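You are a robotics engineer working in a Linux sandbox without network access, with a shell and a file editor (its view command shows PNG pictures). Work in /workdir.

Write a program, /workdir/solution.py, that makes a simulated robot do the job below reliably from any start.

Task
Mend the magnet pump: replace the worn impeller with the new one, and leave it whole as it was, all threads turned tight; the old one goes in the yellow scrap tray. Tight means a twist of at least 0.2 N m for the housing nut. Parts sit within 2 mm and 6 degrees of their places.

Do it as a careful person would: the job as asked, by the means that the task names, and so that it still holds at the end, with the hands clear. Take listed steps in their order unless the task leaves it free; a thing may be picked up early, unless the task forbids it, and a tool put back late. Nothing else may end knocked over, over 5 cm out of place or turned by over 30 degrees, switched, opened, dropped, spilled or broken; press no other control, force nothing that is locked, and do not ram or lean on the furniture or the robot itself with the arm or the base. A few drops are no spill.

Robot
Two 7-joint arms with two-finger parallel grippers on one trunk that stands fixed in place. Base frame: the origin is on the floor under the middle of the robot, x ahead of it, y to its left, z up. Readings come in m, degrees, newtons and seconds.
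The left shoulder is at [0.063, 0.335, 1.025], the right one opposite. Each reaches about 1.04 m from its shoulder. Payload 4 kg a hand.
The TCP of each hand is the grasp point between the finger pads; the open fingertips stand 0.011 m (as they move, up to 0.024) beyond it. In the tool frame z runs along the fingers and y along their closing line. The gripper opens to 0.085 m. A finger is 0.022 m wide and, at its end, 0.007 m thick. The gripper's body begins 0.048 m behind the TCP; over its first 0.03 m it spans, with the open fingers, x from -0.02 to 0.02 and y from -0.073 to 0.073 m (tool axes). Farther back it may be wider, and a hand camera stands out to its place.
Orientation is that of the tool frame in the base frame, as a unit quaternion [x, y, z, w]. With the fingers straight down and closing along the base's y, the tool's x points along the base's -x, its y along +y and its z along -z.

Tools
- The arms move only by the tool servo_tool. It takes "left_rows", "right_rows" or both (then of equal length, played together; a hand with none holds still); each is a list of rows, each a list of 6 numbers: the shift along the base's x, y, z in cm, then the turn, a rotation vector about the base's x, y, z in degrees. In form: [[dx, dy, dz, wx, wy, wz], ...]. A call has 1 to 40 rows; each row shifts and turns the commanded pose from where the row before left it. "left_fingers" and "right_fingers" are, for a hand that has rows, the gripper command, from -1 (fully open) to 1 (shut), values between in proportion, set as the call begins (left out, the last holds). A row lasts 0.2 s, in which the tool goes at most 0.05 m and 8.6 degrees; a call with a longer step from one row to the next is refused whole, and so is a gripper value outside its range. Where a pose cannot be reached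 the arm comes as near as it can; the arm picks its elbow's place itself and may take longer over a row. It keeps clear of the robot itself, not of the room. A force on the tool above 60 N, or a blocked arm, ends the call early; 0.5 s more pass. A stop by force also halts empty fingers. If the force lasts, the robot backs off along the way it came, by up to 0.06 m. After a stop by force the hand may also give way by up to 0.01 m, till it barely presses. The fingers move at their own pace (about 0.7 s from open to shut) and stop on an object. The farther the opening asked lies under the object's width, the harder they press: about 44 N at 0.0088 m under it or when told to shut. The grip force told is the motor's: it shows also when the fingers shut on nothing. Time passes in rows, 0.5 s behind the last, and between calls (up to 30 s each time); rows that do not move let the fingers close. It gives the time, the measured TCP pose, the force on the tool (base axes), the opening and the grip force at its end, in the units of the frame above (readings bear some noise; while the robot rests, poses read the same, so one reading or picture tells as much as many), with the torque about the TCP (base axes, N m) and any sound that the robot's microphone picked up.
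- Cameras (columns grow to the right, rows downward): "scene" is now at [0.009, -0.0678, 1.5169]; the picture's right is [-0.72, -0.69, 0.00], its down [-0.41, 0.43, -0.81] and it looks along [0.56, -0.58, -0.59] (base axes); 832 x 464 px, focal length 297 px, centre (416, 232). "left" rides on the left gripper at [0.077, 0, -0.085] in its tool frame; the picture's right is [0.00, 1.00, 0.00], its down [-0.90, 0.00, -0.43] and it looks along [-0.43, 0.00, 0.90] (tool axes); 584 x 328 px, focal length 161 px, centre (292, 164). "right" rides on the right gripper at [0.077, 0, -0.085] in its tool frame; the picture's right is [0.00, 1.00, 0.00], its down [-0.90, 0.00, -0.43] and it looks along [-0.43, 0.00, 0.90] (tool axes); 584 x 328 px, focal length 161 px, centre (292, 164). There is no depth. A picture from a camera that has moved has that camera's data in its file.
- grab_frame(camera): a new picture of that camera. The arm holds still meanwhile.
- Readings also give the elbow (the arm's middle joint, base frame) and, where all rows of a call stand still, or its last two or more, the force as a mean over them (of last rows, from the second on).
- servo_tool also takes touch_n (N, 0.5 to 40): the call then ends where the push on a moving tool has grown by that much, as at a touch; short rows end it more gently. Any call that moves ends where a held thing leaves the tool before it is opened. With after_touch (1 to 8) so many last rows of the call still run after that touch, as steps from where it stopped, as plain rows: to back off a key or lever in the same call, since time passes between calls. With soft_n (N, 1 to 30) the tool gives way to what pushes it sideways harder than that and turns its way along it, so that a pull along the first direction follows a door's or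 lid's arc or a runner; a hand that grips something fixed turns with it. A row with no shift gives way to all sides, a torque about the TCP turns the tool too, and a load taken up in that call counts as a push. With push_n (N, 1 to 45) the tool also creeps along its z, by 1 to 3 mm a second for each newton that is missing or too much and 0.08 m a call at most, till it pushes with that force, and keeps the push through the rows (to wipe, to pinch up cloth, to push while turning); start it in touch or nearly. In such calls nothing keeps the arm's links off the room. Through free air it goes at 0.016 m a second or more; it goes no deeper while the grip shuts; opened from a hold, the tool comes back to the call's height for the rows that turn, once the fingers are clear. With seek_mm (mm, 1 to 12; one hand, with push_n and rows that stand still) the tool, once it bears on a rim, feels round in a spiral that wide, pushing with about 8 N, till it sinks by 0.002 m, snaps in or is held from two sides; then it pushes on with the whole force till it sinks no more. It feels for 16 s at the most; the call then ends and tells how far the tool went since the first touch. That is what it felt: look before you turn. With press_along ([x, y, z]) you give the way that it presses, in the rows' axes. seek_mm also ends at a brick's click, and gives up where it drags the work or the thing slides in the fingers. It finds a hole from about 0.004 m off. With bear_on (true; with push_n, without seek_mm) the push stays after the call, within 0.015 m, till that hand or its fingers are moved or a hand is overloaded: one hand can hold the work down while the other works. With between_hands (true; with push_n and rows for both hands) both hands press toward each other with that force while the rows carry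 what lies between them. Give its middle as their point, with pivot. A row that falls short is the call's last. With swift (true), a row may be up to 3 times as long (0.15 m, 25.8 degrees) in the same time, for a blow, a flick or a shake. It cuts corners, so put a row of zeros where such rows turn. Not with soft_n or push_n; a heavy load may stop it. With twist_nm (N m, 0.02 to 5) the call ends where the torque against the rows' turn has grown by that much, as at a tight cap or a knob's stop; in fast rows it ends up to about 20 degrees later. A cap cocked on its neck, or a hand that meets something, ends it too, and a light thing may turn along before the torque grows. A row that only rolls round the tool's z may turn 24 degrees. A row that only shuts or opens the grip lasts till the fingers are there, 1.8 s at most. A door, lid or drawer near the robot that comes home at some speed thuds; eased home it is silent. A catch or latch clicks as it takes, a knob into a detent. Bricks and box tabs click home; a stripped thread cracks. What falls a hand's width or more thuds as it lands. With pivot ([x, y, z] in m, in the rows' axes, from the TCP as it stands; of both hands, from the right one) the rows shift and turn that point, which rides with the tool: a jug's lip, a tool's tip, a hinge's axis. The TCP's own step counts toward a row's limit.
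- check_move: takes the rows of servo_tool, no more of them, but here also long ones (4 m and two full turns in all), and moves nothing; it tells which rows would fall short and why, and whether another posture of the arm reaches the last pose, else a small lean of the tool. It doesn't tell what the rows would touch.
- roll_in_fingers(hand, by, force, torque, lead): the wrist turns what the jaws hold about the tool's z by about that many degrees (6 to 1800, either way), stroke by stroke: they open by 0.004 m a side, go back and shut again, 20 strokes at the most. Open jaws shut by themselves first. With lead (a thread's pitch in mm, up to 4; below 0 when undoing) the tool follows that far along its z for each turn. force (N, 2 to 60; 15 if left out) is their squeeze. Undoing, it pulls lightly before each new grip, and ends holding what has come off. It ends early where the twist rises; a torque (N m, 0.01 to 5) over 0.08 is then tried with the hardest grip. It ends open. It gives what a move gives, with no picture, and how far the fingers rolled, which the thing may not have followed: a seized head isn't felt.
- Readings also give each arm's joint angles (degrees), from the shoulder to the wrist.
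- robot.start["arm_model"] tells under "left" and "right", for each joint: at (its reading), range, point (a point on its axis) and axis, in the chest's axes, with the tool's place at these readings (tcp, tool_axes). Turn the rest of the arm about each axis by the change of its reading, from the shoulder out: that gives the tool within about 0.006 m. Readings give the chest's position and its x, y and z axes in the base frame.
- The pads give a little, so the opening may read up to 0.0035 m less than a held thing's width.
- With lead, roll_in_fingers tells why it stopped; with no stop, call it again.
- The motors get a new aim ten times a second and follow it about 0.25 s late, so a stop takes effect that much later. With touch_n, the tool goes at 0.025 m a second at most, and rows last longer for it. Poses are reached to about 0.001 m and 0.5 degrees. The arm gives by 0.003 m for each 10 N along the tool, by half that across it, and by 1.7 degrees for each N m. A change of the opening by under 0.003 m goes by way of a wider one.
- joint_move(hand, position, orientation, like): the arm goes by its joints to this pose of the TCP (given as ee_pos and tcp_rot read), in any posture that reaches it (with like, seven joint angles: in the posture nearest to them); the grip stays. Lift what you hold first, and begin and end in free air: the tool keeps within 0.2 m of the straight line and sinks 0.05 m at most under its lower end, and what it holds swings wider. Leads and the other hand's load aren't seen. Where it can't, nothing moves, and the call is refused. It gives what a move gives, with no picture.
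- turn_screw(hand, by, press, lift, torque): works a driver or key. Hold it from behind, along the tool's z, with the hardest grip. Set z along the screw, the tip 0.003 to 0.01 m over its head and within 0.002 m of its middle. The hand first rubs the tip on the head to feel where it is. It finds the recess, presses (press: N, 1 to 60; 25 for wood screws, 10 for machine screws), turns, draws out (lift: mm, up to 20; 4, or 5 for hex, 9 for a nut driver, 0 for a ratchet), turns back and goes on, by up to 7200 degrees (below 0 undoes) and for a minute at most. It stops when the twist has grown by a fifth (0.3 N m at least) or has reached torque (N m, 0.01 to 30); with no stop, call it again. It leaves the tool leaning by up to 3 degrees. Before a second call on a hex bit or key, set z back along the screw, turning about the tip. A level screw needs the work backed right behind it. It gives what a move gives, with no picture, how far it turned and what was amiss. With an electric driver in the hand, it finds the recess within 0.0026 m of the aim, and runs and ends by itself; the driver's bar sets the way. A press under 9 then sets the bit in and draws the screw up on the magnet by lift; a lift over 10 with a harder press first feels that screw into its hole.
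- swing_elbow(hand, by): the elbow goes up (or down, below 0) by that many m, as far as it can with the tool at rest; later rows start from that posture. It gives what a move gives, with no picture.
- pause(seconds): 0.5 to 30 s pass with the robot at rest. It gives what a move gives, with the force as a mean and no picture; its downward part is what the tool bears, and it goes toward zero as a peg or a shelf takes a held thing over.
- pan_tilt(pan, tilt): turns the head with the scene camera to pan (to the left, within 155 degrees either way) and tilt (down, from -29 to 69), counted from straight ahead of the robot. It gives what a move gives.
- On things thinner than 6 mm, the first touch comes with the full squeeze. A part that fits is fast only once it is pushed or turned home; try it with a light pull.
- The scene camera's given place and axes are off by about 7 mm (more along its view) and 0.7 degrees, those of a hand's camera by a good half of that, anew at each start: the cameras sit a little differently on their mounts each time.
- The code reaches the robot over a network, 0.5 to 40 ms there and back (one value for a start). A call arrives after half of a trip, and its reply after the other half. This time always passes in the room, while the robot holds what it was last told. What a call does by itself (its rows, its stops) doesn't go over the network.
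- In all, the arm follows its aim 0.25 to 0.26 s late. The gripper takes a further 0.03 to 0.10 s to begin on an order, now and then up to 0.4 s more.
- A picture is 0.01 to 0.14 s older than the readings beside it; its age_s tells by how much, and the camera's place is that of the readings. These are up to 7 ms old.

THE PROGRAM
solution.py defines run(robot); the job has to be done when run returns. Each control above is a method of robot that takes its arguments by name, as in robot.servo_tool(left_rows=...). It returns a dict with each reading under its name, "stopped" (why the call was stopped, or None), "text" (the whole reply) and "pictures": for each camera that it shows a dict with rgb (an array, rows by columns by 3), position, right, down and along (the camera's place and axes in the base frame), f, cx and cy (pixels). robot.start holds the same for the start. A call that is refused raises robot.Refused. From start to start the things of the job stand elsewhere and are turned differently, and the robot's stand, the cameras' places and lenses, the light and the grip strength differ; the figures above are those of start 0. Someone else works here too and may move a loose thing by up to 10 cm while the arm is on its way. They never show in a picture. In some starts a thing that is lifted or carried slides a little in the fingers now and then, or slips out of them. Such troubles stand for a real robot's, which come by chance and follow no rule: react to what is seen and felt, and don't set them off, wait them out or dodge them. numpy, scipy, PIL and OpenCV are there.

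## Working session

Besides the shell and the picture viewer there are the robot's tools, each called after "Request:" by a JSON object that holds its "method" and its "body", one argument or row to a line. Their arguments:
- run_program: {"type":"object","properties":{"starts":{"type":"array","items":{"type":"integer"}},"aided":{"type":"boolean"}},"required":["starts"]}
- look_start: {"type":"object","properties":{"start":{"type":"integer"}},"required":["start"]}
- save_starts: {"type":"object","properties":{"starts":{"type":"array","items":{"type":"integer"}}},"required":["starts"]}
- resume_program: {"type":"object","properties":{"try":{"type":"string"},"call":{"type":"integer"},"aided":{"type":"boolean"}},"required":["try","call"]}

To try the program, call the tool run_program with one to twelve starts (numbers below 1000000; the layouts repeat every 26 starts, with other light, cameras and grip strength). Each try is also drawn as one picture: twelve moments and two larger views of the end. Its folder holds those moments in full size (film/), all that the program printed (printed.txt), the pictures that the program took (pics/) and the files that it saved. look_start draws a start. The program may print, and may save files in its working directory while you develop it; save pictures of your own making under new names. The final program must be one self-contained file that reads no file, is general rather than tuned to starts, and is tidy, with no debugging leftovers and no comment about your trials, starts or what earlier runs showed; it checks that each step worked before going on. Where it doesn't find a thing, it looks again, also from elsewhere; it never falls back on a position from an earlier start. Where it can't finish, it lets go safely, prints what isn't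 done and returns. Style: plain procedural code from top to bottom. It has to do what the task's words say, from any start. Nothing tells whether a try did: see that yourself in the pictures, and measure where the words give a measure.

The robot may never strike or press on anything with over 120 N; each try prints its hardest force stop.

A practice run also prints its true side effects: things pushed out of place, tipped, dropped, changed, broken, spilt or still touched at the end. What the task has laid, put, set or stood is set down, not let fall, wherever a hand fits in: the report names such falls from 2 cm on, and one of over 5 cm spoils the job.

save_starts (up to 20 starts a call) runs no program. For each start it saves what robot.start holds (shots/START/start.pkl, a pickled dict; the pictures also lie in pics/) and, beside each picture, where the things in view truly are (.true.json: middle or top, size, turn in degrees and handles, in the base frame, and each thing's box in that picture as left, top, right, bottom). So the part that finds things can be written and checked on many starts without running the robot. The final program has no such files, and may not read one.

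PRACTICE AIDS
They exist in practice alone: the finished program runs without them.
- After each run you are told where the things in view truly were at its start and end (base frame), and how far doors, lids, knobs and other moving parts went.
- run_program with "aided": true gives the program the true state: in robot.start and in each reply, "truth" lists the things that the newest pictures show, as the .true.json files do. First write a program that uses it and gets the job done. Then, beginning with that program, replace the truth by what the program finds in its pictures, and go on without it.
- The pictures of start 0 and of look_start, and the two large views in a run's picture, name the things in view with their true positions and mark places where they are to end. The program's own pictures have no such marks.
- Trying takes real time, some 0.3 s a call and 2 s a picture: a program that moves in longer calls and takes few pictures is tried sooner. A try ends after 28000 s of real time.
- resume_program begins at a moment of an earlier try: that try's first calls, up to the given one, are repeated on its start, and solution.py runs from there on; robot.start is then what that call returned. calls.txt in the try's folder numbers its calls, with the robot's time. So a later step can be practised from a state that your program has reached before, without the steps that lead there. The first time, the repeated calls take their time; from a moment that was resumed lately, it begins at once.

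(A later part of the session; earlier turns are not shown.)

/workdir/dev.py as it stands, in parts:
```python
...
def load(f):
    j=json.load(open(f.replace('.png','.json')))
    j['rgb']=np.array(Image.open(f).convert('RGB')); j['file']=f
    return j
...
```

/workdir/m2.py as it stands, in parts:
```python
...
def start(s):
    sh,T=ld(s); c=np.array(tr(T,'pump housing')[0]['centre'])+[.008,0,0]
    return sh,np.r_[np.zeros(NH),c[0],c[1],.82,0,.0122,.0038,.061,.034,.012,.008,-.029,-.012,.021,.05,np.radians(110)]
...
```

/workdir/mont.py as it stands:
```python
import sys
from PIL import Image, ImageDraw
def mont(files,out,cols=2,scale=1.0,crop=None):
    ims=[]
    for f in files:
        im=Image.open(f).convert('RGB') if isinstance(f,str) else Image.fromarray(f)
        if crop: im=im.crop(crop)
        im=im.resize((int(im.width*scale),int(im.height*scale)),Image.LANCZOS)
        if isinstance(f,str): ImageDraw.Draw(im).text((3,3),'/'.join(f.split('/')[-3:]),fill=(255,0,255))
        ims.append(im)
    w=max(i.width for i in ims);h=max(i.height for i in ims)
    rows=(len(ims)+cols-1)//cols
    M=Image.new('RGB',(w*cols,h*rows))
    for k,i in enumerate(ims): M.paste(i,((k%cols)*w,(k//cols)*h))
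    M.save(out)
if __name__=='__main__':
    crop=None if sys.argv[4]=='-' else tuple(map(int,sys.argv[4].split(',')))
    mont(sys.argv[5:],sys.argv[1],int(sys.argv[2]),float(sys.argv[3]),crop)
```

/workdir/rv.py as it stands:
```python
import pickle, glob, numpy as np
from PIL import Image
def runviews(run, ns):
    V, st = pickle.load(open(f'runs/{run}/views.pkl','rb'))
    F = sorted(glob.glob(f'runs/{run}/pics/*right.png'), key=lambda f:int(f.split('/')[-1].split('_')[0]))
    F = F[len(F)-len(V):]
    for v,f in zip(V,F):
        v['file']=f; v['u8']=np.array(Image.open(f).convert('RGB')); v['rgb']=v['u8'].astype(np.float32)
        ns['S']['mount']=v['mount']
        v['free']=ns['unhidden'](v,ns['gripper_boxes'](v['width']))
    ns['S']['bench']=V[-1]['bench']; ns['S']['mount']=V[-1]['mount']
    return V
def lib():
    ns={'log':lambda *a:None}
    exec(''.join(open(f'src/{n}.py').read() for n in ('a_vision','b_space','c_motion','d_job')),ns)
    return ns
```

View /tmp/m1.png

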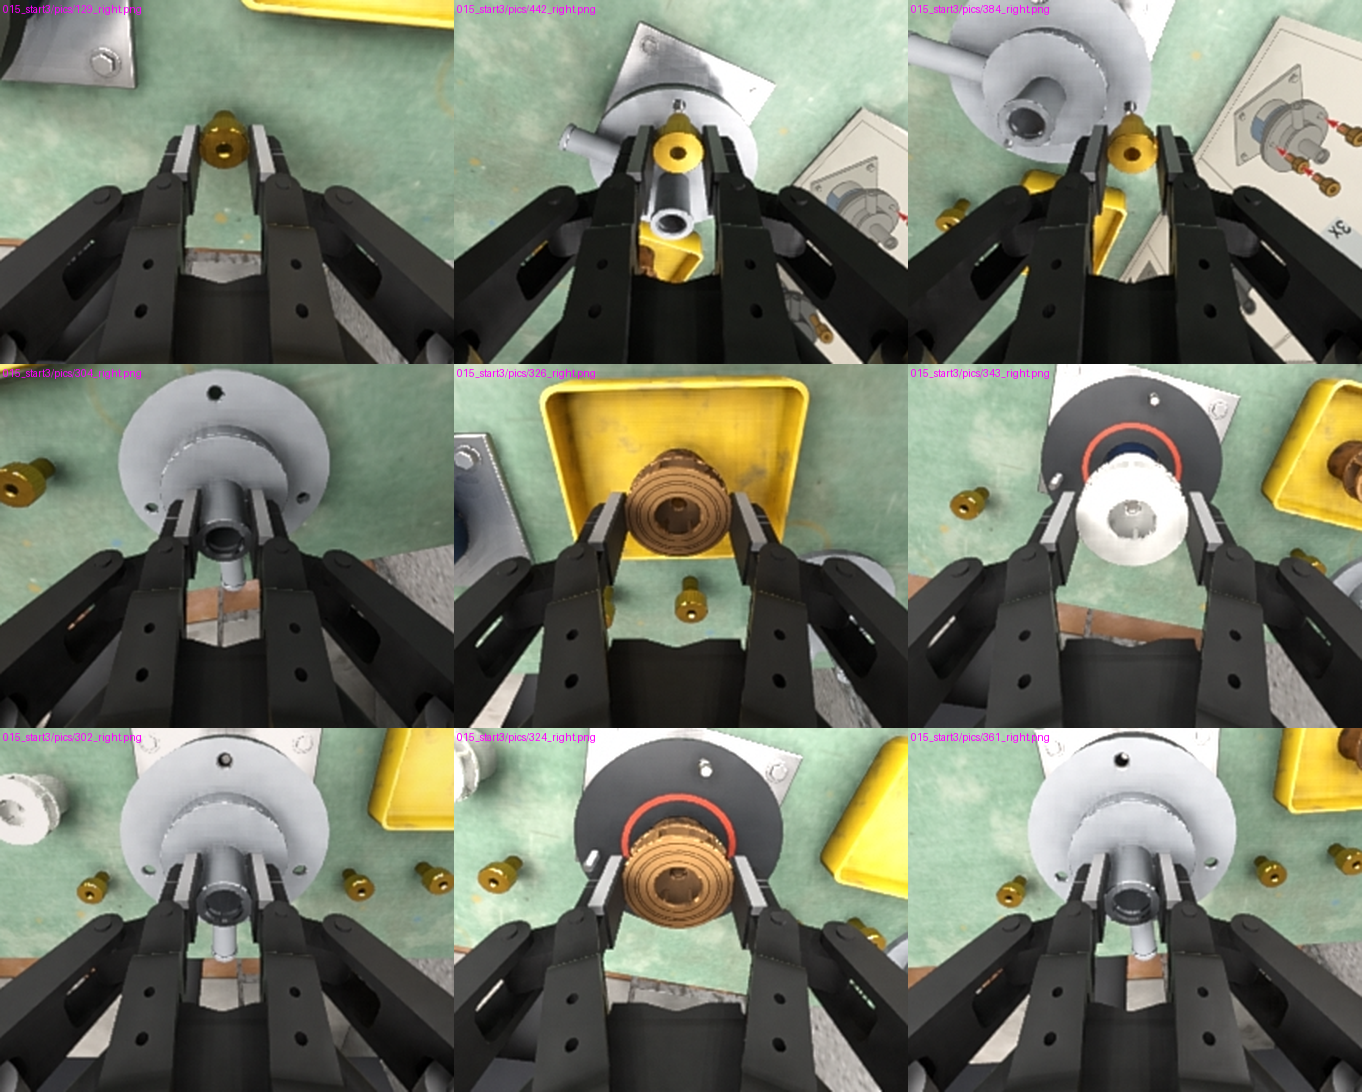

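```bash
cd /workdir && ls shots | tr '\n' ' '; python3 -c "
import pickle
s=pickle.load(open('shots/0/start.pkl','rb'))
am=s['arm_model']['right']
print(am.keys() if isinstance(am,dict) else type(am))
for k,v in am.items():
    print(k, v)
" | cut -c1-1500; cat kin.py | head -40; for s in 3 5 8 12; do echo == $s; grep -B4 -A3 DROP runs/016_start$s/log.txt | cut -c1-230; done
```

```text
0 1 10 11 12 13 14 15 16 17 18 19 2 20 21 22 23 24 25 26 27 3 4 5 52 6 7 8 9 dict_keys(['at', 'range', 'point', 'axis', 'slides', 'tcp', 'tool_axes'])
at [119.77, -37.28, 77.01, 90.17, 36.6, 97.61, 139.65]
range [[-175.0, 175.0], [-126.0, 126.0], [-175.0, 175.0], [2.0, 145.0], [-175.0, 175.0], [-117.0, 117.0], [-175.0, 175.0]]
point [[0.06, -0.33, -0.1284], [0.0647, -0.3273, 0.0], [0.1335, -0.4348, 0.1674], [0.1931, -0.5418, 0.3385], [0.347, -0.4047, 0.3702], [0.4269, -0.3367, 0.3844], [0.4271, -0.3365, 0.2169]]
axis [[0.0, 0.0, 1.0], [-0.868, -0.4966, 0.0], [-0.3008, 0.5258, -0.7956], [-0.5801, 0.5613, 0.5903], [-0.756, -0.6407, -0.1338], [-0.6464, 0.763, -0.0007], [-0.0015, -0.0003, 1.0]]
slides [False, False, False, False, False, False, False]
tcp [0.4273, -0.3365, 0.0749]
tool_axes [[-1.0, 0.0013, -0.0015], [0.0013, 1.0, 0.0003], [0.0015, 0.0003, -1.0]]
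import numpy as np, pickle
from scipy.spatial.transform import Rotation as Rot
from scipy.optimize import least_squares
from lib0 import ori
def fk(m,q):
    R=np.eye(3);t=np.zeros(3);pts=[]
    for a,p,ax,qi in zip(m['at'],m['point'],m['axis'],q):
        p=np.array(p);ax=np.array(ax)/np.linalg.norm(ax)
        pts.append(R@p+t+[0,0,1.0248])
        Q=Rot.from_rotvec(ax*np.radians(qi-a)).as_matrix()
        t=R@(p-Q@p)+t;R=R@Q
    return R@np.array(m['tcp'])+t+[0,0,1.0248],R@np.array(m['tool_axes']).T,np.array(pts)
def ik(m,p,R,like,w=1e-4):
    lo,hi=np.array(m['range']).T
    def res(q):
        a,B,_=fk(m,q)
        return np.r_[(a-p)*1000,Rot.from_matrix(B@R.as_matrix().T).as_rotvec(degrees=True)*5,(q-like)*w*100]
    s=least_squares(res,np.clip(like,lo+1,hi-1),bounds=(lo,hi))
    return s.x,np.linalg.norm(s.fun[:6])
if __name__=='__main__':
    np.set_printoptions(precision=3,suppress=True,linewidth=200)
    for s in range(26):
        st=pickle.load(open(f'shots/{s}/start.pkl','rb')); print(s,st['right_joint angles'],st['right_elbow'],st['left_joint angles'],st['left_elbow'])
    m=st['arm_model']['right']
    for p in ([.76,-.16,.834],[.76,-.16,.87],[.76,-.16,.89],[.71,-.16,.9],[.71,-.16,.95],[.693,-.113,.87],[.714,0,.76],[.714,0,.86],[.776,-.13,.76],[.826,-.206,.76],[.86,-.292,.76],[.53,-.32,.76],[.6,-.53,.76]):
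        q,e=ik(m,np.array(p),ori(180),np.array([10,50,0,60,0,70,0.]))
        print(p,q.round(0),round(e,1),fk(m,q)[2][3])
== 3
[69 98]     . 1 [-0.2 -0.2  0.   0.2 -0.   0. ]  @ [ 636.  -357.9  777.5    0.3   -0.1  177.3] F [-0.1, 0.5, 0.5] M 0.010 w 0.066 
[70 99]     . 4 [0. 0. 0. 0. 0. 0.] {'fingers': 1.0} @ [ 636.  -358.   777.6    0.3   -0.1  177.3] F [-0.17, -0.12, 0.14] M -0.010 w 0.052 
[71 99]   grip new impeller [   0.2605   -0.      -52.8788    0.3463   -0.1063 -177.2503] -> [   0.3461    0.1599  -52.4042    0.4291   -0.8881 -177.2503] 0.836 true (array([  1.1,   0.2, -30.6]), 'tilt', 0, 'yaw', np.float64(-157
[72 100]     . 1 [ 0.  0. 30.  0.  0.  0.]  @ [ 636.  -358.8  808.2    0.3   -0.1  177.3] F [0.0, -0.2, -0.5] M -0.030 w 0.045 
[72 100] DROP t: 100.0 left_ee_pos: [0.3996, 0.3989, 1.1206] left_tcp_rot: [-0.001, 1.0, 0.0, 0.0] left_contact_force: [0.2, -0.1, -0.8] left_ft_torque: [0.01, 0.01, -0.01] left_gripper_width: 0.0851 left_gripper_force: 0.1 left_j
[73 100] TRUTH drop [('new i', [0.637, -0.397, 0.753], 85), ('scrap', [0.75, -0.35, 0.74], 0)]
[74 101]     . 14 [-27.5  53.7 116.5 -10.  -13.5 -59.4]  @ [ 636.3 -358.4  857.4    0.2   -0.5  177.1] F [-1.6, -0.1, 1.3] M 0.010 w 0.000 STOP stopped in row 3 (right hand): the held thing left the tool; the commanded pose is now
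[74 101] FAIL RuntimeError('the arm met something on its way')
== 5
[164 186]   grip new impeller [   0.5792   -0.      -53.9065   -0.2259   -0.1207 -176.9068] -> [   0.4106   -0.0628  -53.0743   -0.2408   -0.8402 -176.9068] 0.785 true (array([  0.6,  -0. , -31.6]), 'tilt', 0, 'yaw', np.float64(16
[165 189]     . 12 [ 73.8 202.2 100.3  -0.1  -0.1  17.7]  @ [ 710.4 -159.5  908.8   -0.1    0.1  194.4] F [0.22, 0.32, -0.69] M 0.020 w 0.050 
[166 189]   grip new impeller [   0.5792   -0.      -53.9065   -0.2259   -0.1207 -176.9068] -> [  -0.016     0.0031  -52.7862   -0.7086   -0.6402 -176.9068] 0.803 true (array([  1.4,   0.1, -31.8]), 'tilt', 0, 'yaw', np.float64(16
[167 193]     . 11 [ -38.1  177.9 -117.9   -0.1   -0.3   15.3]  @ [673.1  18.5 792.8   0.2  -0.7 209.9] F [-0.9, 0.6, 5.1] M 0.000 w 0.000  heard: thud
[167 193] DROP t: 192.6 left_ee_pos: [0.399, 0.3997, 1.1207] left_tcp_rot: [0.0, 1.0, -0.001, 0.001] left_contact_force: [-0.3, -0.1, -0.6] left_ft_torque: [0.0, 0.03, -0.03] left_gripper_width: 0.0855 left_gripper_force: 0.2 left
[168 193] TRUTH drop [('new i', [0.686, 0.014, 0.747], 0), ('scrap', [0.75, -0.35, 0.74], 0)]
[169 194]     . 15 [-51.6  30.2 132.2  -0.5 -16.  -59.7]  @ [666.9  13.7 796.1  -0.8   0.7 209.9] F [-2.0, -2.1, -4.8] M 0.000 w 0.000 STOP stopped in row 3 (right hand): the held thing left the tool; the commanded pose is now the
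[169 194] FAIL RuntimeError('the arm met something on its way')
== 8
[41 62]   grip new impeller [   0.5751   -0.      -52.4892    0.1505   -0.5646 -172.7759] -> [  -0.0408   -0.0968  -51.4822    0.2804   -1.4476 -172.7759] 0.701 true (array([  0.4,   0.4, -29.8]), 'tilt', 0, 'yaw', np.float64(-6.8
[42 65]     . 13 [103.  240.7 100.4   0.    0.   21.9]  @ [ 709.8 -159.8  906.8    0.    -0.3  194.7] F [0.04, 0.89, -1.03] M -0.020 w 0.052 
[43 65]   grip new impeller [   0.5751   -0.      -52.4892    0.1505   -0.5646 -172.7759] -> [  -0.5497   -0.4507  -51.4109   -0.4002   -0.9678 -172.7759] 0.731 true (array([  0. ,   0.2, -29.8]), 'tilt', 0, 'yaw', np.float64(-6.7
[44 68]     . 11 [ -37.7  177.7 -117.6    0.2   -0.1   14.9]  @ [671.1  19.  788.2   0.8  -0.3 209.7] F [0.4, -0.1, 0.3] M -0.010 w 0.000 STOP stopped in row 11 (right hand): the held thing left the tool; the commanded pose is now
[44 68] DROP t: 67.6 left_ee_pos: [0.3991, 0.4021, 1.1213] left_tcp_rot: [0.0, 1.0, 0.0, 0.0] left_contact_force: [-0.2, -0.1, 0.7] left_ft_torque: [-0.05, 0.01, -0.01] left_gripper_width: 0.0855 left_gripper_force: 0.1 left_joint
[45 68] TRUTH drop [('new i', [0.686, 0.075, 0.748], 75), ('scrap', [0.75, -0.35, 0.74], 0)]
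[46 71]     . 15 [-52.1  30.6 136.5  -1.3 -16.1 -59.4]  @ [620.   49.2 925.   -7.5 -12.7 149.9] F [0.17, 0.09, -0.19] M -0.030 w 0.000 
[47 71] TRUTH drop [('new i', [0.686, 0.075, 0.748], 75)]
== 12
[36 59]   grip new impeller [   0.1913    0.      -53.98     -0.0882   -0.0731 -100.7117] -> [  -0.2798   -0.0926  -53.5592    0.2738   -0.0279 -100.7117] 0.710 true (array([  0.4,  -0.1, -32.2]), 'tilt', 0, 'yaw', np.float64(-120
[37 63]     . 17 [ 97.4 268.5 101.8   0.   -0.   85.4]  @ [ 711.7 -259.2  909.5    0.2    0.2  185.8] F [0.34, 0.22, -0.68] M 0.030 w 0.052 
[38 63]   grip new impeller [   0.1913    0.      -53.98     -0.0882   -0.0731 -100.7117] -> [  -0.3754    0.0547  -53.4108   -0.3369   -1.1061 -100.7117] 0.841 true (array([  0.6,  -0.1, -31.5]), 'tilt', 0, 'yaw', np.float64(-119
[39 67]     . 11 [   0.4  197.3 -118.5   -0.3   -0.4   16.5]  @ [711.3 -62.1 789.1  -0.2  -0.4 202.6] F [-1.5, 0.2, 0.3] M 0.000 w 0.000 STOP stopped in row 11 (right hand): the held thing left the tool; the commanded pose is now 
[39 67] DROP t: 66.7 left_ee_pos: [0.4, 0.3993, 1.1208] left_tcp_rot: [0.0, 1.0, 0.0, 0.0] left_contact_force: [0.1, -0.1, 0.4] left_ft_torque: [-0.01, 0.0, -0.04] left_gripper_width: 0.0854 left_gripper_force: 0.1 left_joint angl
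[40 67] TRUTH drop [('new i', [0.742, -0.065, 0.748], 75), ('scrap', [0.75, -0.45, 0.74], 0)]
[41 70]     . 15 [-47.3  36.4 135.9  -2.3 -16.2 -59.6]  @ [664.  -25.3 925.9  -9.2 -12.  142.3] F [-0.06, 0.36, 0.2] M -0.010 w 0.000 
[42 70] TRUTH drop [('new i', [0.742, -0.065, 0.748], 75)]
```

```bash
cd /workdir && for s in 3 5 8 10 12 14 15 16 17 18 19 21; do echo "$s: downs $(grep -c 'set down' runs/016_start$s/log.txt) $(grep -E 'FAIL|SEARCH' runs/016_start$s/log.txt | cut -c1-110 | tr '\n' ' ')  z: $(grep ' grip ' runs/016_start$s/log.txt | sed -E 's/.*true \(array\(\[ *[^,]*, *[^,]*, *([^]]*)\].*/\1/' | cut -c1-6 | tr '\n' ' ')"; done; cat ld.py t2.py; ls runs/013_start0
```

```text
3: downs 2 [74 101] FAIL RuntimeError('the arm met something on its way')   z: -30.5 -30.2 -30.1 -30.6 -30.6 -30.8 -30.2 -30.4 -30.6 
5: downs 6 [169 194] FAIL RuntimeError('the arm met something on its way')   z: -31.5 -31.1 -31.1 -31.1 -29.8 -30.1 -30.2 -30.  -31.  -31.1 -30.8 -30.9 -31.3 -31.5 -38.6 -38.6 -30.7 -30.9 -30.3 -30.8 -31.5 -31.8 -31.3 -35.3 -31.9 -31.6 -31.8 
8: downs 0 [49 76] SEARCH new impeller [0.6708 0.0194 0.7247] [67 103] FAIL RuntimeError('the new impeller is out of reach')   z: -30.2 -29.8 -29.8 
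10: downs 7   z: -31.1 -31.2 -31.3 -31.1 -31.2 -31.5 -31.2 -31.  -30.6 -30.1 -37.6 -37.6 -31.1 -31.5 -31.4 -31.3 -30.4 -30.6 -30.8 -29.9 -30.9 -30.8 -31.2 -30.9 -31.  -30.8 -31.4 -31.5 
12: downs 0 [44 74] SEARCH new impeller [ 0.7115 -0.0623  0.725 ] [62 102] FAIL RuntimeError('the new impeller is out of reach')   z: -32.  -32.2 -31.5 
14: downs 7   z: -31.3 -32.  -31.4 -31.2 -30.9 -31.4 -30.7 -31.3 -31.  -30.5 -31.2 -31.  -30.3 -30.3 -30.3 -30.  -30.1 -29.8 -30.  -30.1 -30.8 -30.8 -30.4 -31.1 -30.8 -31.2 -30.3 -30.6 
15: downs 7   z: -30.8 -30.7 -30.7 -31.1 -31.1 -31.7 -30.7 -31.4 -30.2 -29.8 -30.1 -30.3 -30.6 -31.1 -31.2 -30.4 -30.6 -31.  -30.6 -30.9 -30.5 -30.8 -30.4 -30.9 -31.4 -31.2 -31.8 -31.2 
16: downs 0 [29 56] SEARCH new impeller [0.5897 0.2724 0.7254] [33 61] SEARCH new impeller [0.5915 0.2696 0.7254] [37 66] SEARCH new impeller [0.5906 0.2696 0.7254] [41 70] SEARCH new impeller [0.592  0.2691 0.7254] [45 75] SEARCH new impeller [0.5904 0.2696 0.7254] [49 80] SEARCH new impeller [0.5916 0.2694 0.7254] [53 85] SEARCH new impeller [0.592  0.2705 0.7254] [57 89] SEARCH new impeller [0.5905 0.2696 0.7254] [59 91] FAIL RuntimeError('the new impeller could not be picked up')   z: 
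17: downs 7   z: -30.8 -30.8 -31.1 -30.8 -31.7 -31.1 -31.6 -32.1 -30.5 -30.5 -30.4 -31.  -30.1 -29.5 -29.6 -29.9 -30.7 -30.1 -30.6 -30.8 -30.4 -31.2 -30.4 -30.8 -30.3 -29.9 -30.1 -29.9 
18: downs 0 [29 54] SEARCH new impeller [0.5896 0.3221 0.7252] [33 59] SEARCH new impeller [0.5901 0.3194 0.7252] [37 64] SEARCH new impeller [0.5901 0.3197 0.7252] [41 68] SEARCH new impeller [0.5905 0.3196 0.7252] [45 73] SEARCH new impeller [0.6531 0.2187 0.7252] [65 108] SEARCH new impeller [0.5896 0.3224 0.7252] [75 118] SEARCH new impeller [0.5892 0.3181 0.7252] [77 120] FAIL RuntimeError('the new impeller could not be picked up')   z: 
19: downs 7   z: -30.8 -30.7 -30.1 -31.  -31.5 -31.3 -31.5 -30.8 -31.4 -31.8 -31.7 -31.5 -31.5 -31.4 -31.6 -31.  -31.5 -32.  -31.6 -32.2 -32.  -31.7 -32.3 -32.1 -31.3 -31.1 -31.7 -31.1 
21: downs 7   z: -31.2 -32.1 -31.2 -31.3 -31.3 -31.  -30.8 -31.1 -31.1 -31.6 -30.6 -30.7 -31.4 -31.4 -31.3 -31.7 -30.7 -31.3 -31.2 -30.7 -31.8 -31.7 -31.3 -31.7 -31.1 -31.5 -31.5 -31.4 
import pickle, numpy as np
STARTS=[0,1,2,4,6,7,9,11,13,20,23,52]
def ld(s):
    sh,T=pickle.load(open(f'runs/013_start{s}/shots.pkl','rb'))
    return sh,T
def tr(T,n):
    return [t for t in T if t['name']==n]
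from t1 import *
import t1
t1.log=lambda *a: print('   %.2f'%a[1],end='')
ims=[]
for s in STARTS:
    V,T=views(s); t=time.time()
    C=np.array(tr(T,'pump housing')[0]['centre'])+[.008,0,-.028]
    place,turn=pump_in(V[3:6])
    pose,q=fit_pump_and_mount([V[i] for i in (6,7,8,9,10,11)],V[:6],place,turn)
    S['bench']=pose[2]-.06
    print(s,(pose[:3]-C)*1000,'%.2f q %.2f'%(pose[5],q),S['mount']*1000,'%.1f'%(time.time()-t))
    I=np.array(tr(T,'new impeller')[0]['centre'])-[0,0,.022]
    c=scan(V[:6],IMPELLER,S['bench'],np.array([.72,-.27]),.5,.002)
    for vs in (V[:6],V[-2:-1],V[-1:]):
        p,q=fit(vs,IMPELLER,np.r_[c[0][1],0,0,0],(.005,.005,0,0,0,0))
        print('  ',(p[:2]-I[:2])*1000,'%.2f'%q,end='')
    g=level_grid(pose[:2]-[.15,.3],(60,120),.005)
    S['greenness']=np.median(np.concatenate([greenness(a[b]) for a,b in (from_above(v,g,S['bench']) for v in V[:6])]),0)
    g,_=colour_share(V[:6],S['bench'],is_bench); y,_=colour_share(V[:6],S['bench']+.03,is_yellow)
    blocked=ndimage.binary_opening(ndimage.binary_closing(g<.3,border_value=1),iterations=2,border_value=1)
    ims.append((np.dstack([y,(g>0)*.5+g*.5,blocked])[::-1,::-1]*255).astype(np.uint8))
    r=tray_in(V[:6]); tt=tr(T,'yellow scrap tray')[0]; print('   tray',None if r is None else ((r[:2]-tt['top'][:2])*1000,(r[5]-tt['yaw']+90)%180-90),'%.2f'%S['greenness'])
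mont(ims,'pics/a.png',4,1.3)
calls.txt
film
film.png
pics
printed.txt
shots.pkl
solution.py
```

```bash
cd /workdir && cp -r src src_v1 && cat > /tmp/a.py <<'E'
import sys; sys.path.insert(0,'/workdir')
from rv import *
from mont import mont
L=lib()
V=runviews('015_start3',L)
for i,v in enumerate(V): print(i,v['file'][-13:],v['held'],np.round(v['here'],3),v['width']) if i in (12,13,14,21,22,23,24,25,26,27,28,29,30,31,32,33) else None
print(V[13]['truth'][0]); print([ (t['name'],t.get('size')) for t in V[13]['truth']])
V8=runviews('016_start8',L)
for i,v in enumerate(V8[16:]): print(i+16,v['file'][-13:],v['held'],np.round(v['here'],3),v['width'],[(t['centre'],t['tilt'],t['yaw']) for t in v['truth'] if t['name']=='new impeller'])
E
python3 /tmp/a.py; P=runs/015_start3/pics; python3 mont.py /tmp/m1.png 2 1.2 - $P/326_right.png $P/335_right.png $P/373_right.png $P/353_right.png
```

```text
12 039_right.png None [ 7.6000e-01 -1.6000e-01  8.3400e-01  8.6000e-02 -7.5000e-02  9.7865e+01] 0.0327
13 127_right.png first nut [ 7.61000e-01 -1.60000e-01  8.55000e-01  1.08100e+00 -2.44500e+00
  2.89631e+02] 0.0249
14 129_right.png first nut [ 6.31000e-01 -2.86000e-01  7.78000e-01 -2.24000e-01 -1.24000e-01
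  1.84586e+02] 0.0249
21 293_right.png None [ 7.11000e-01 -1.60000e-01  8.82000e-01  1.15000e-01 -0.00000e+00
  1.79885e+02] 0.0452
22 296_right.png None [ 7.11e-01 -1.61e-01  8.37e-01  0.00e+00  3.44e-01  1.80e+02] 0.0452
23 302_right.png housing [ 7.11e-01 -1.59e-01  8.58e-01  1.15e-01  2.29e-01  1.80e+02] 0.024
24 304_right.png housing [  0.611  -0.47    0.79   -0.3     0.383 166.105] 0.0235
25 310_right.png None [  0.672  -0.347   0.925  -0.271  -9.751 178.159] 0.0337
26 313_right.png None [ 7.10000e-01 -1.60000e-01  8.54000e-01  9.90000e-02  1.28000e-01
  1.94818e+02] 0.0655
27 316_right.png None [ 7.11000e-01 -1.60000e-01  8.10000e-01 -7.10000e-02 -3.55000e-01
  1.94364e+02] 0.0655
28 324_right.png worn impeller [ 7.10000e-01 -1.59000e-01  8.31000e-01 -1.14000e-01 -1.50000e-02
  1.94591e+02] 0.0504
29 326_right.png worn impeller [ 7.4700e-01 -3.5100e-01  7.9300e-01 -1.1300e-01  1.1600e-01  1.7851e+02] 0.0499
30 332_right.png None [ 7.14000e-01 -5.00000e-03  8.24000e-01  3.55000e+00 -2.25800e+00
  2.36361e+02] 0.067
31 335_right.png None [ 7.15000e-01 -4.00000e-03  7.77000e-01  3.55900e+00 -2.24600e+00
  2.36772e+02] 0.067
32 343_right.png new impeller [ 7.09000e-01 -1.61000e-01  8.54000e-01  1.08200e+00 -3.90600e+00
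  1.94719e+02] 0.0517
33 353_right.png None [ 6.14000e-01 -4.71000e-01  8.24000e-01 -1.40000e-02 -1.14000e-01
  1.65991e+02] 0.0448
{'name': 'new impeller', 'centre': [0.714, -0.003, 0.747], 'size': [0.052, 0.052, 0.044], 'yaw': 51.0, 'tilt': 0, 'foot_top_z': [0.725, 0.769]}
[('new impeller', [0.052, 0.052, 0.044]), ('pump housing', [0.122, 0.138, 0.056]), ('housing nut', [0.025, 0.025, 0.029]), ('housing nut', [0.025, 0.025, 0.029]), ('housing nut', [0.025, 0.025, 0.029]), ('yellow scrap tray', [0.124, 0.104]), ('leaflet', [0.42, 0.193, 0.265]), ('scrap tray', [0.13, 0.11, 0.03]), ('drive shaft', [0.021, 0.021, 0.14]), ('winch drum', [0.126, 0.126, 0.08]), ('tailing jaw', [0.076, 0.076, 0.027]), ('line feeder', [0.068, 0.042, 0.031]), ('crown ring', [0.048, 0.048, 0.018]), ('gear pin', [0.01, 0.01, 0.027]), ('winch parts block', [0.22, 0.056, 0.047])]
16 053_right.png new impeller [ 7.10000e-01 -1.60000e-01  9.07000e-01  4.40000e-02 -3.41000e-01
  1.94705e+02] 0.0517 [([0.71, -0.16, 0.877], 0, 98.0)]
17 055_right.png None [ 6.71000e-01  1.90000e-02  7.88000e-01  7.82000e-01 -2.67000e-01
  2.09656e+02] 0.0002 [([0.686, 0.075, 0.748], 75, 133.0)]
18 058_right.png None [ 6.20000e-01  4.90000e-02  9.25000e-01 -7.47500e+00 -1.27370e+01
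  1.49854e+02] 0.0002 [([0.686, 0.075, 0.748], 75, 133.0)]
19 060_right.png None [ 6.71000e-01 -4.10000e-02  9.25000e-01  1.52050e+01  5.00000e-03
  2.69427e+02] 0.0002 [([0.686, 0.075, 0.748], 75, 133.0)]
20 063_right.png None [ 6.19000e-01 -1.00000e-02  9.25000e-01  7.42200e+00 -1.30080e+01
  2.10064e+02] 0.0002 [([0.686, 0.075, 0.748], 75, 133.0)]
21 065_right.png None [ 6.2500e-01  5.8000e-02  9.2300e-01 -9.5590e+00 -1.1301e+01  1.3951e+02] 0.0002 [([0.686, 0.075, 0.748], 75, 133.0)]
22 068_right.png None [ 6.80000e-01 -4.00000e-02  9.25000e-01  1.48920e+01  2.36200e+00
  2.79989e+02] 0.0002 [([0.686, 0.075, 0.748], 75, 133.0)]
23 070_right.png None [  0.518  -0.549   0.98    0.     -0.229 180.115] 0.0002 [([0.686, 0.075, 0.748], 75, 133.0)]
24 073_right.png None [  0.521  -0.271   0.98    0.23    0.343 179.771] 0.0002 [([0.686, 0.075, 0.748], 75, 133.0)]
25 075_right.png None [ 5.22000e-01  1.00000e-03  9.83000e-01 -1.15000e-01  1.14000e-01
  1.80229e+02] 0.0002 [([0.686, 0.075, 0.748], 75, 133.0)]
26 077_right.png None [ 6.79000e-01  1.00000e-03  9.76000e-01  1.99000e-01 -1.52880e+01
  1.79769e+02] 0.0002 [([0.686, 0.075, 0.748], 75, 133.0)]
27 080_right.png None [  0.679  -0.272   0.982  -0.215 -15.061 180.116] 0.0002 [([0.686, 0.075, 0.748], 75, 133.0)]
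28 082_right.png None [ 6.80000e-01 -5.50000e-01  9.79000e-01 -1.50000e-02 -1.49320e+01
  1.79884e+02] 0.0002 [([0.686, 0.075, 0.748], 75, 133.0)]
29 086_right.png None [ 6.79000e-01 -5.51000e-01  1.07800e+00 -1.30000e-01 -1.49320e+01
  1.79884e+02] 0.0852 [([0.686, 0.075, 0.748], 75, 133.0)]
```

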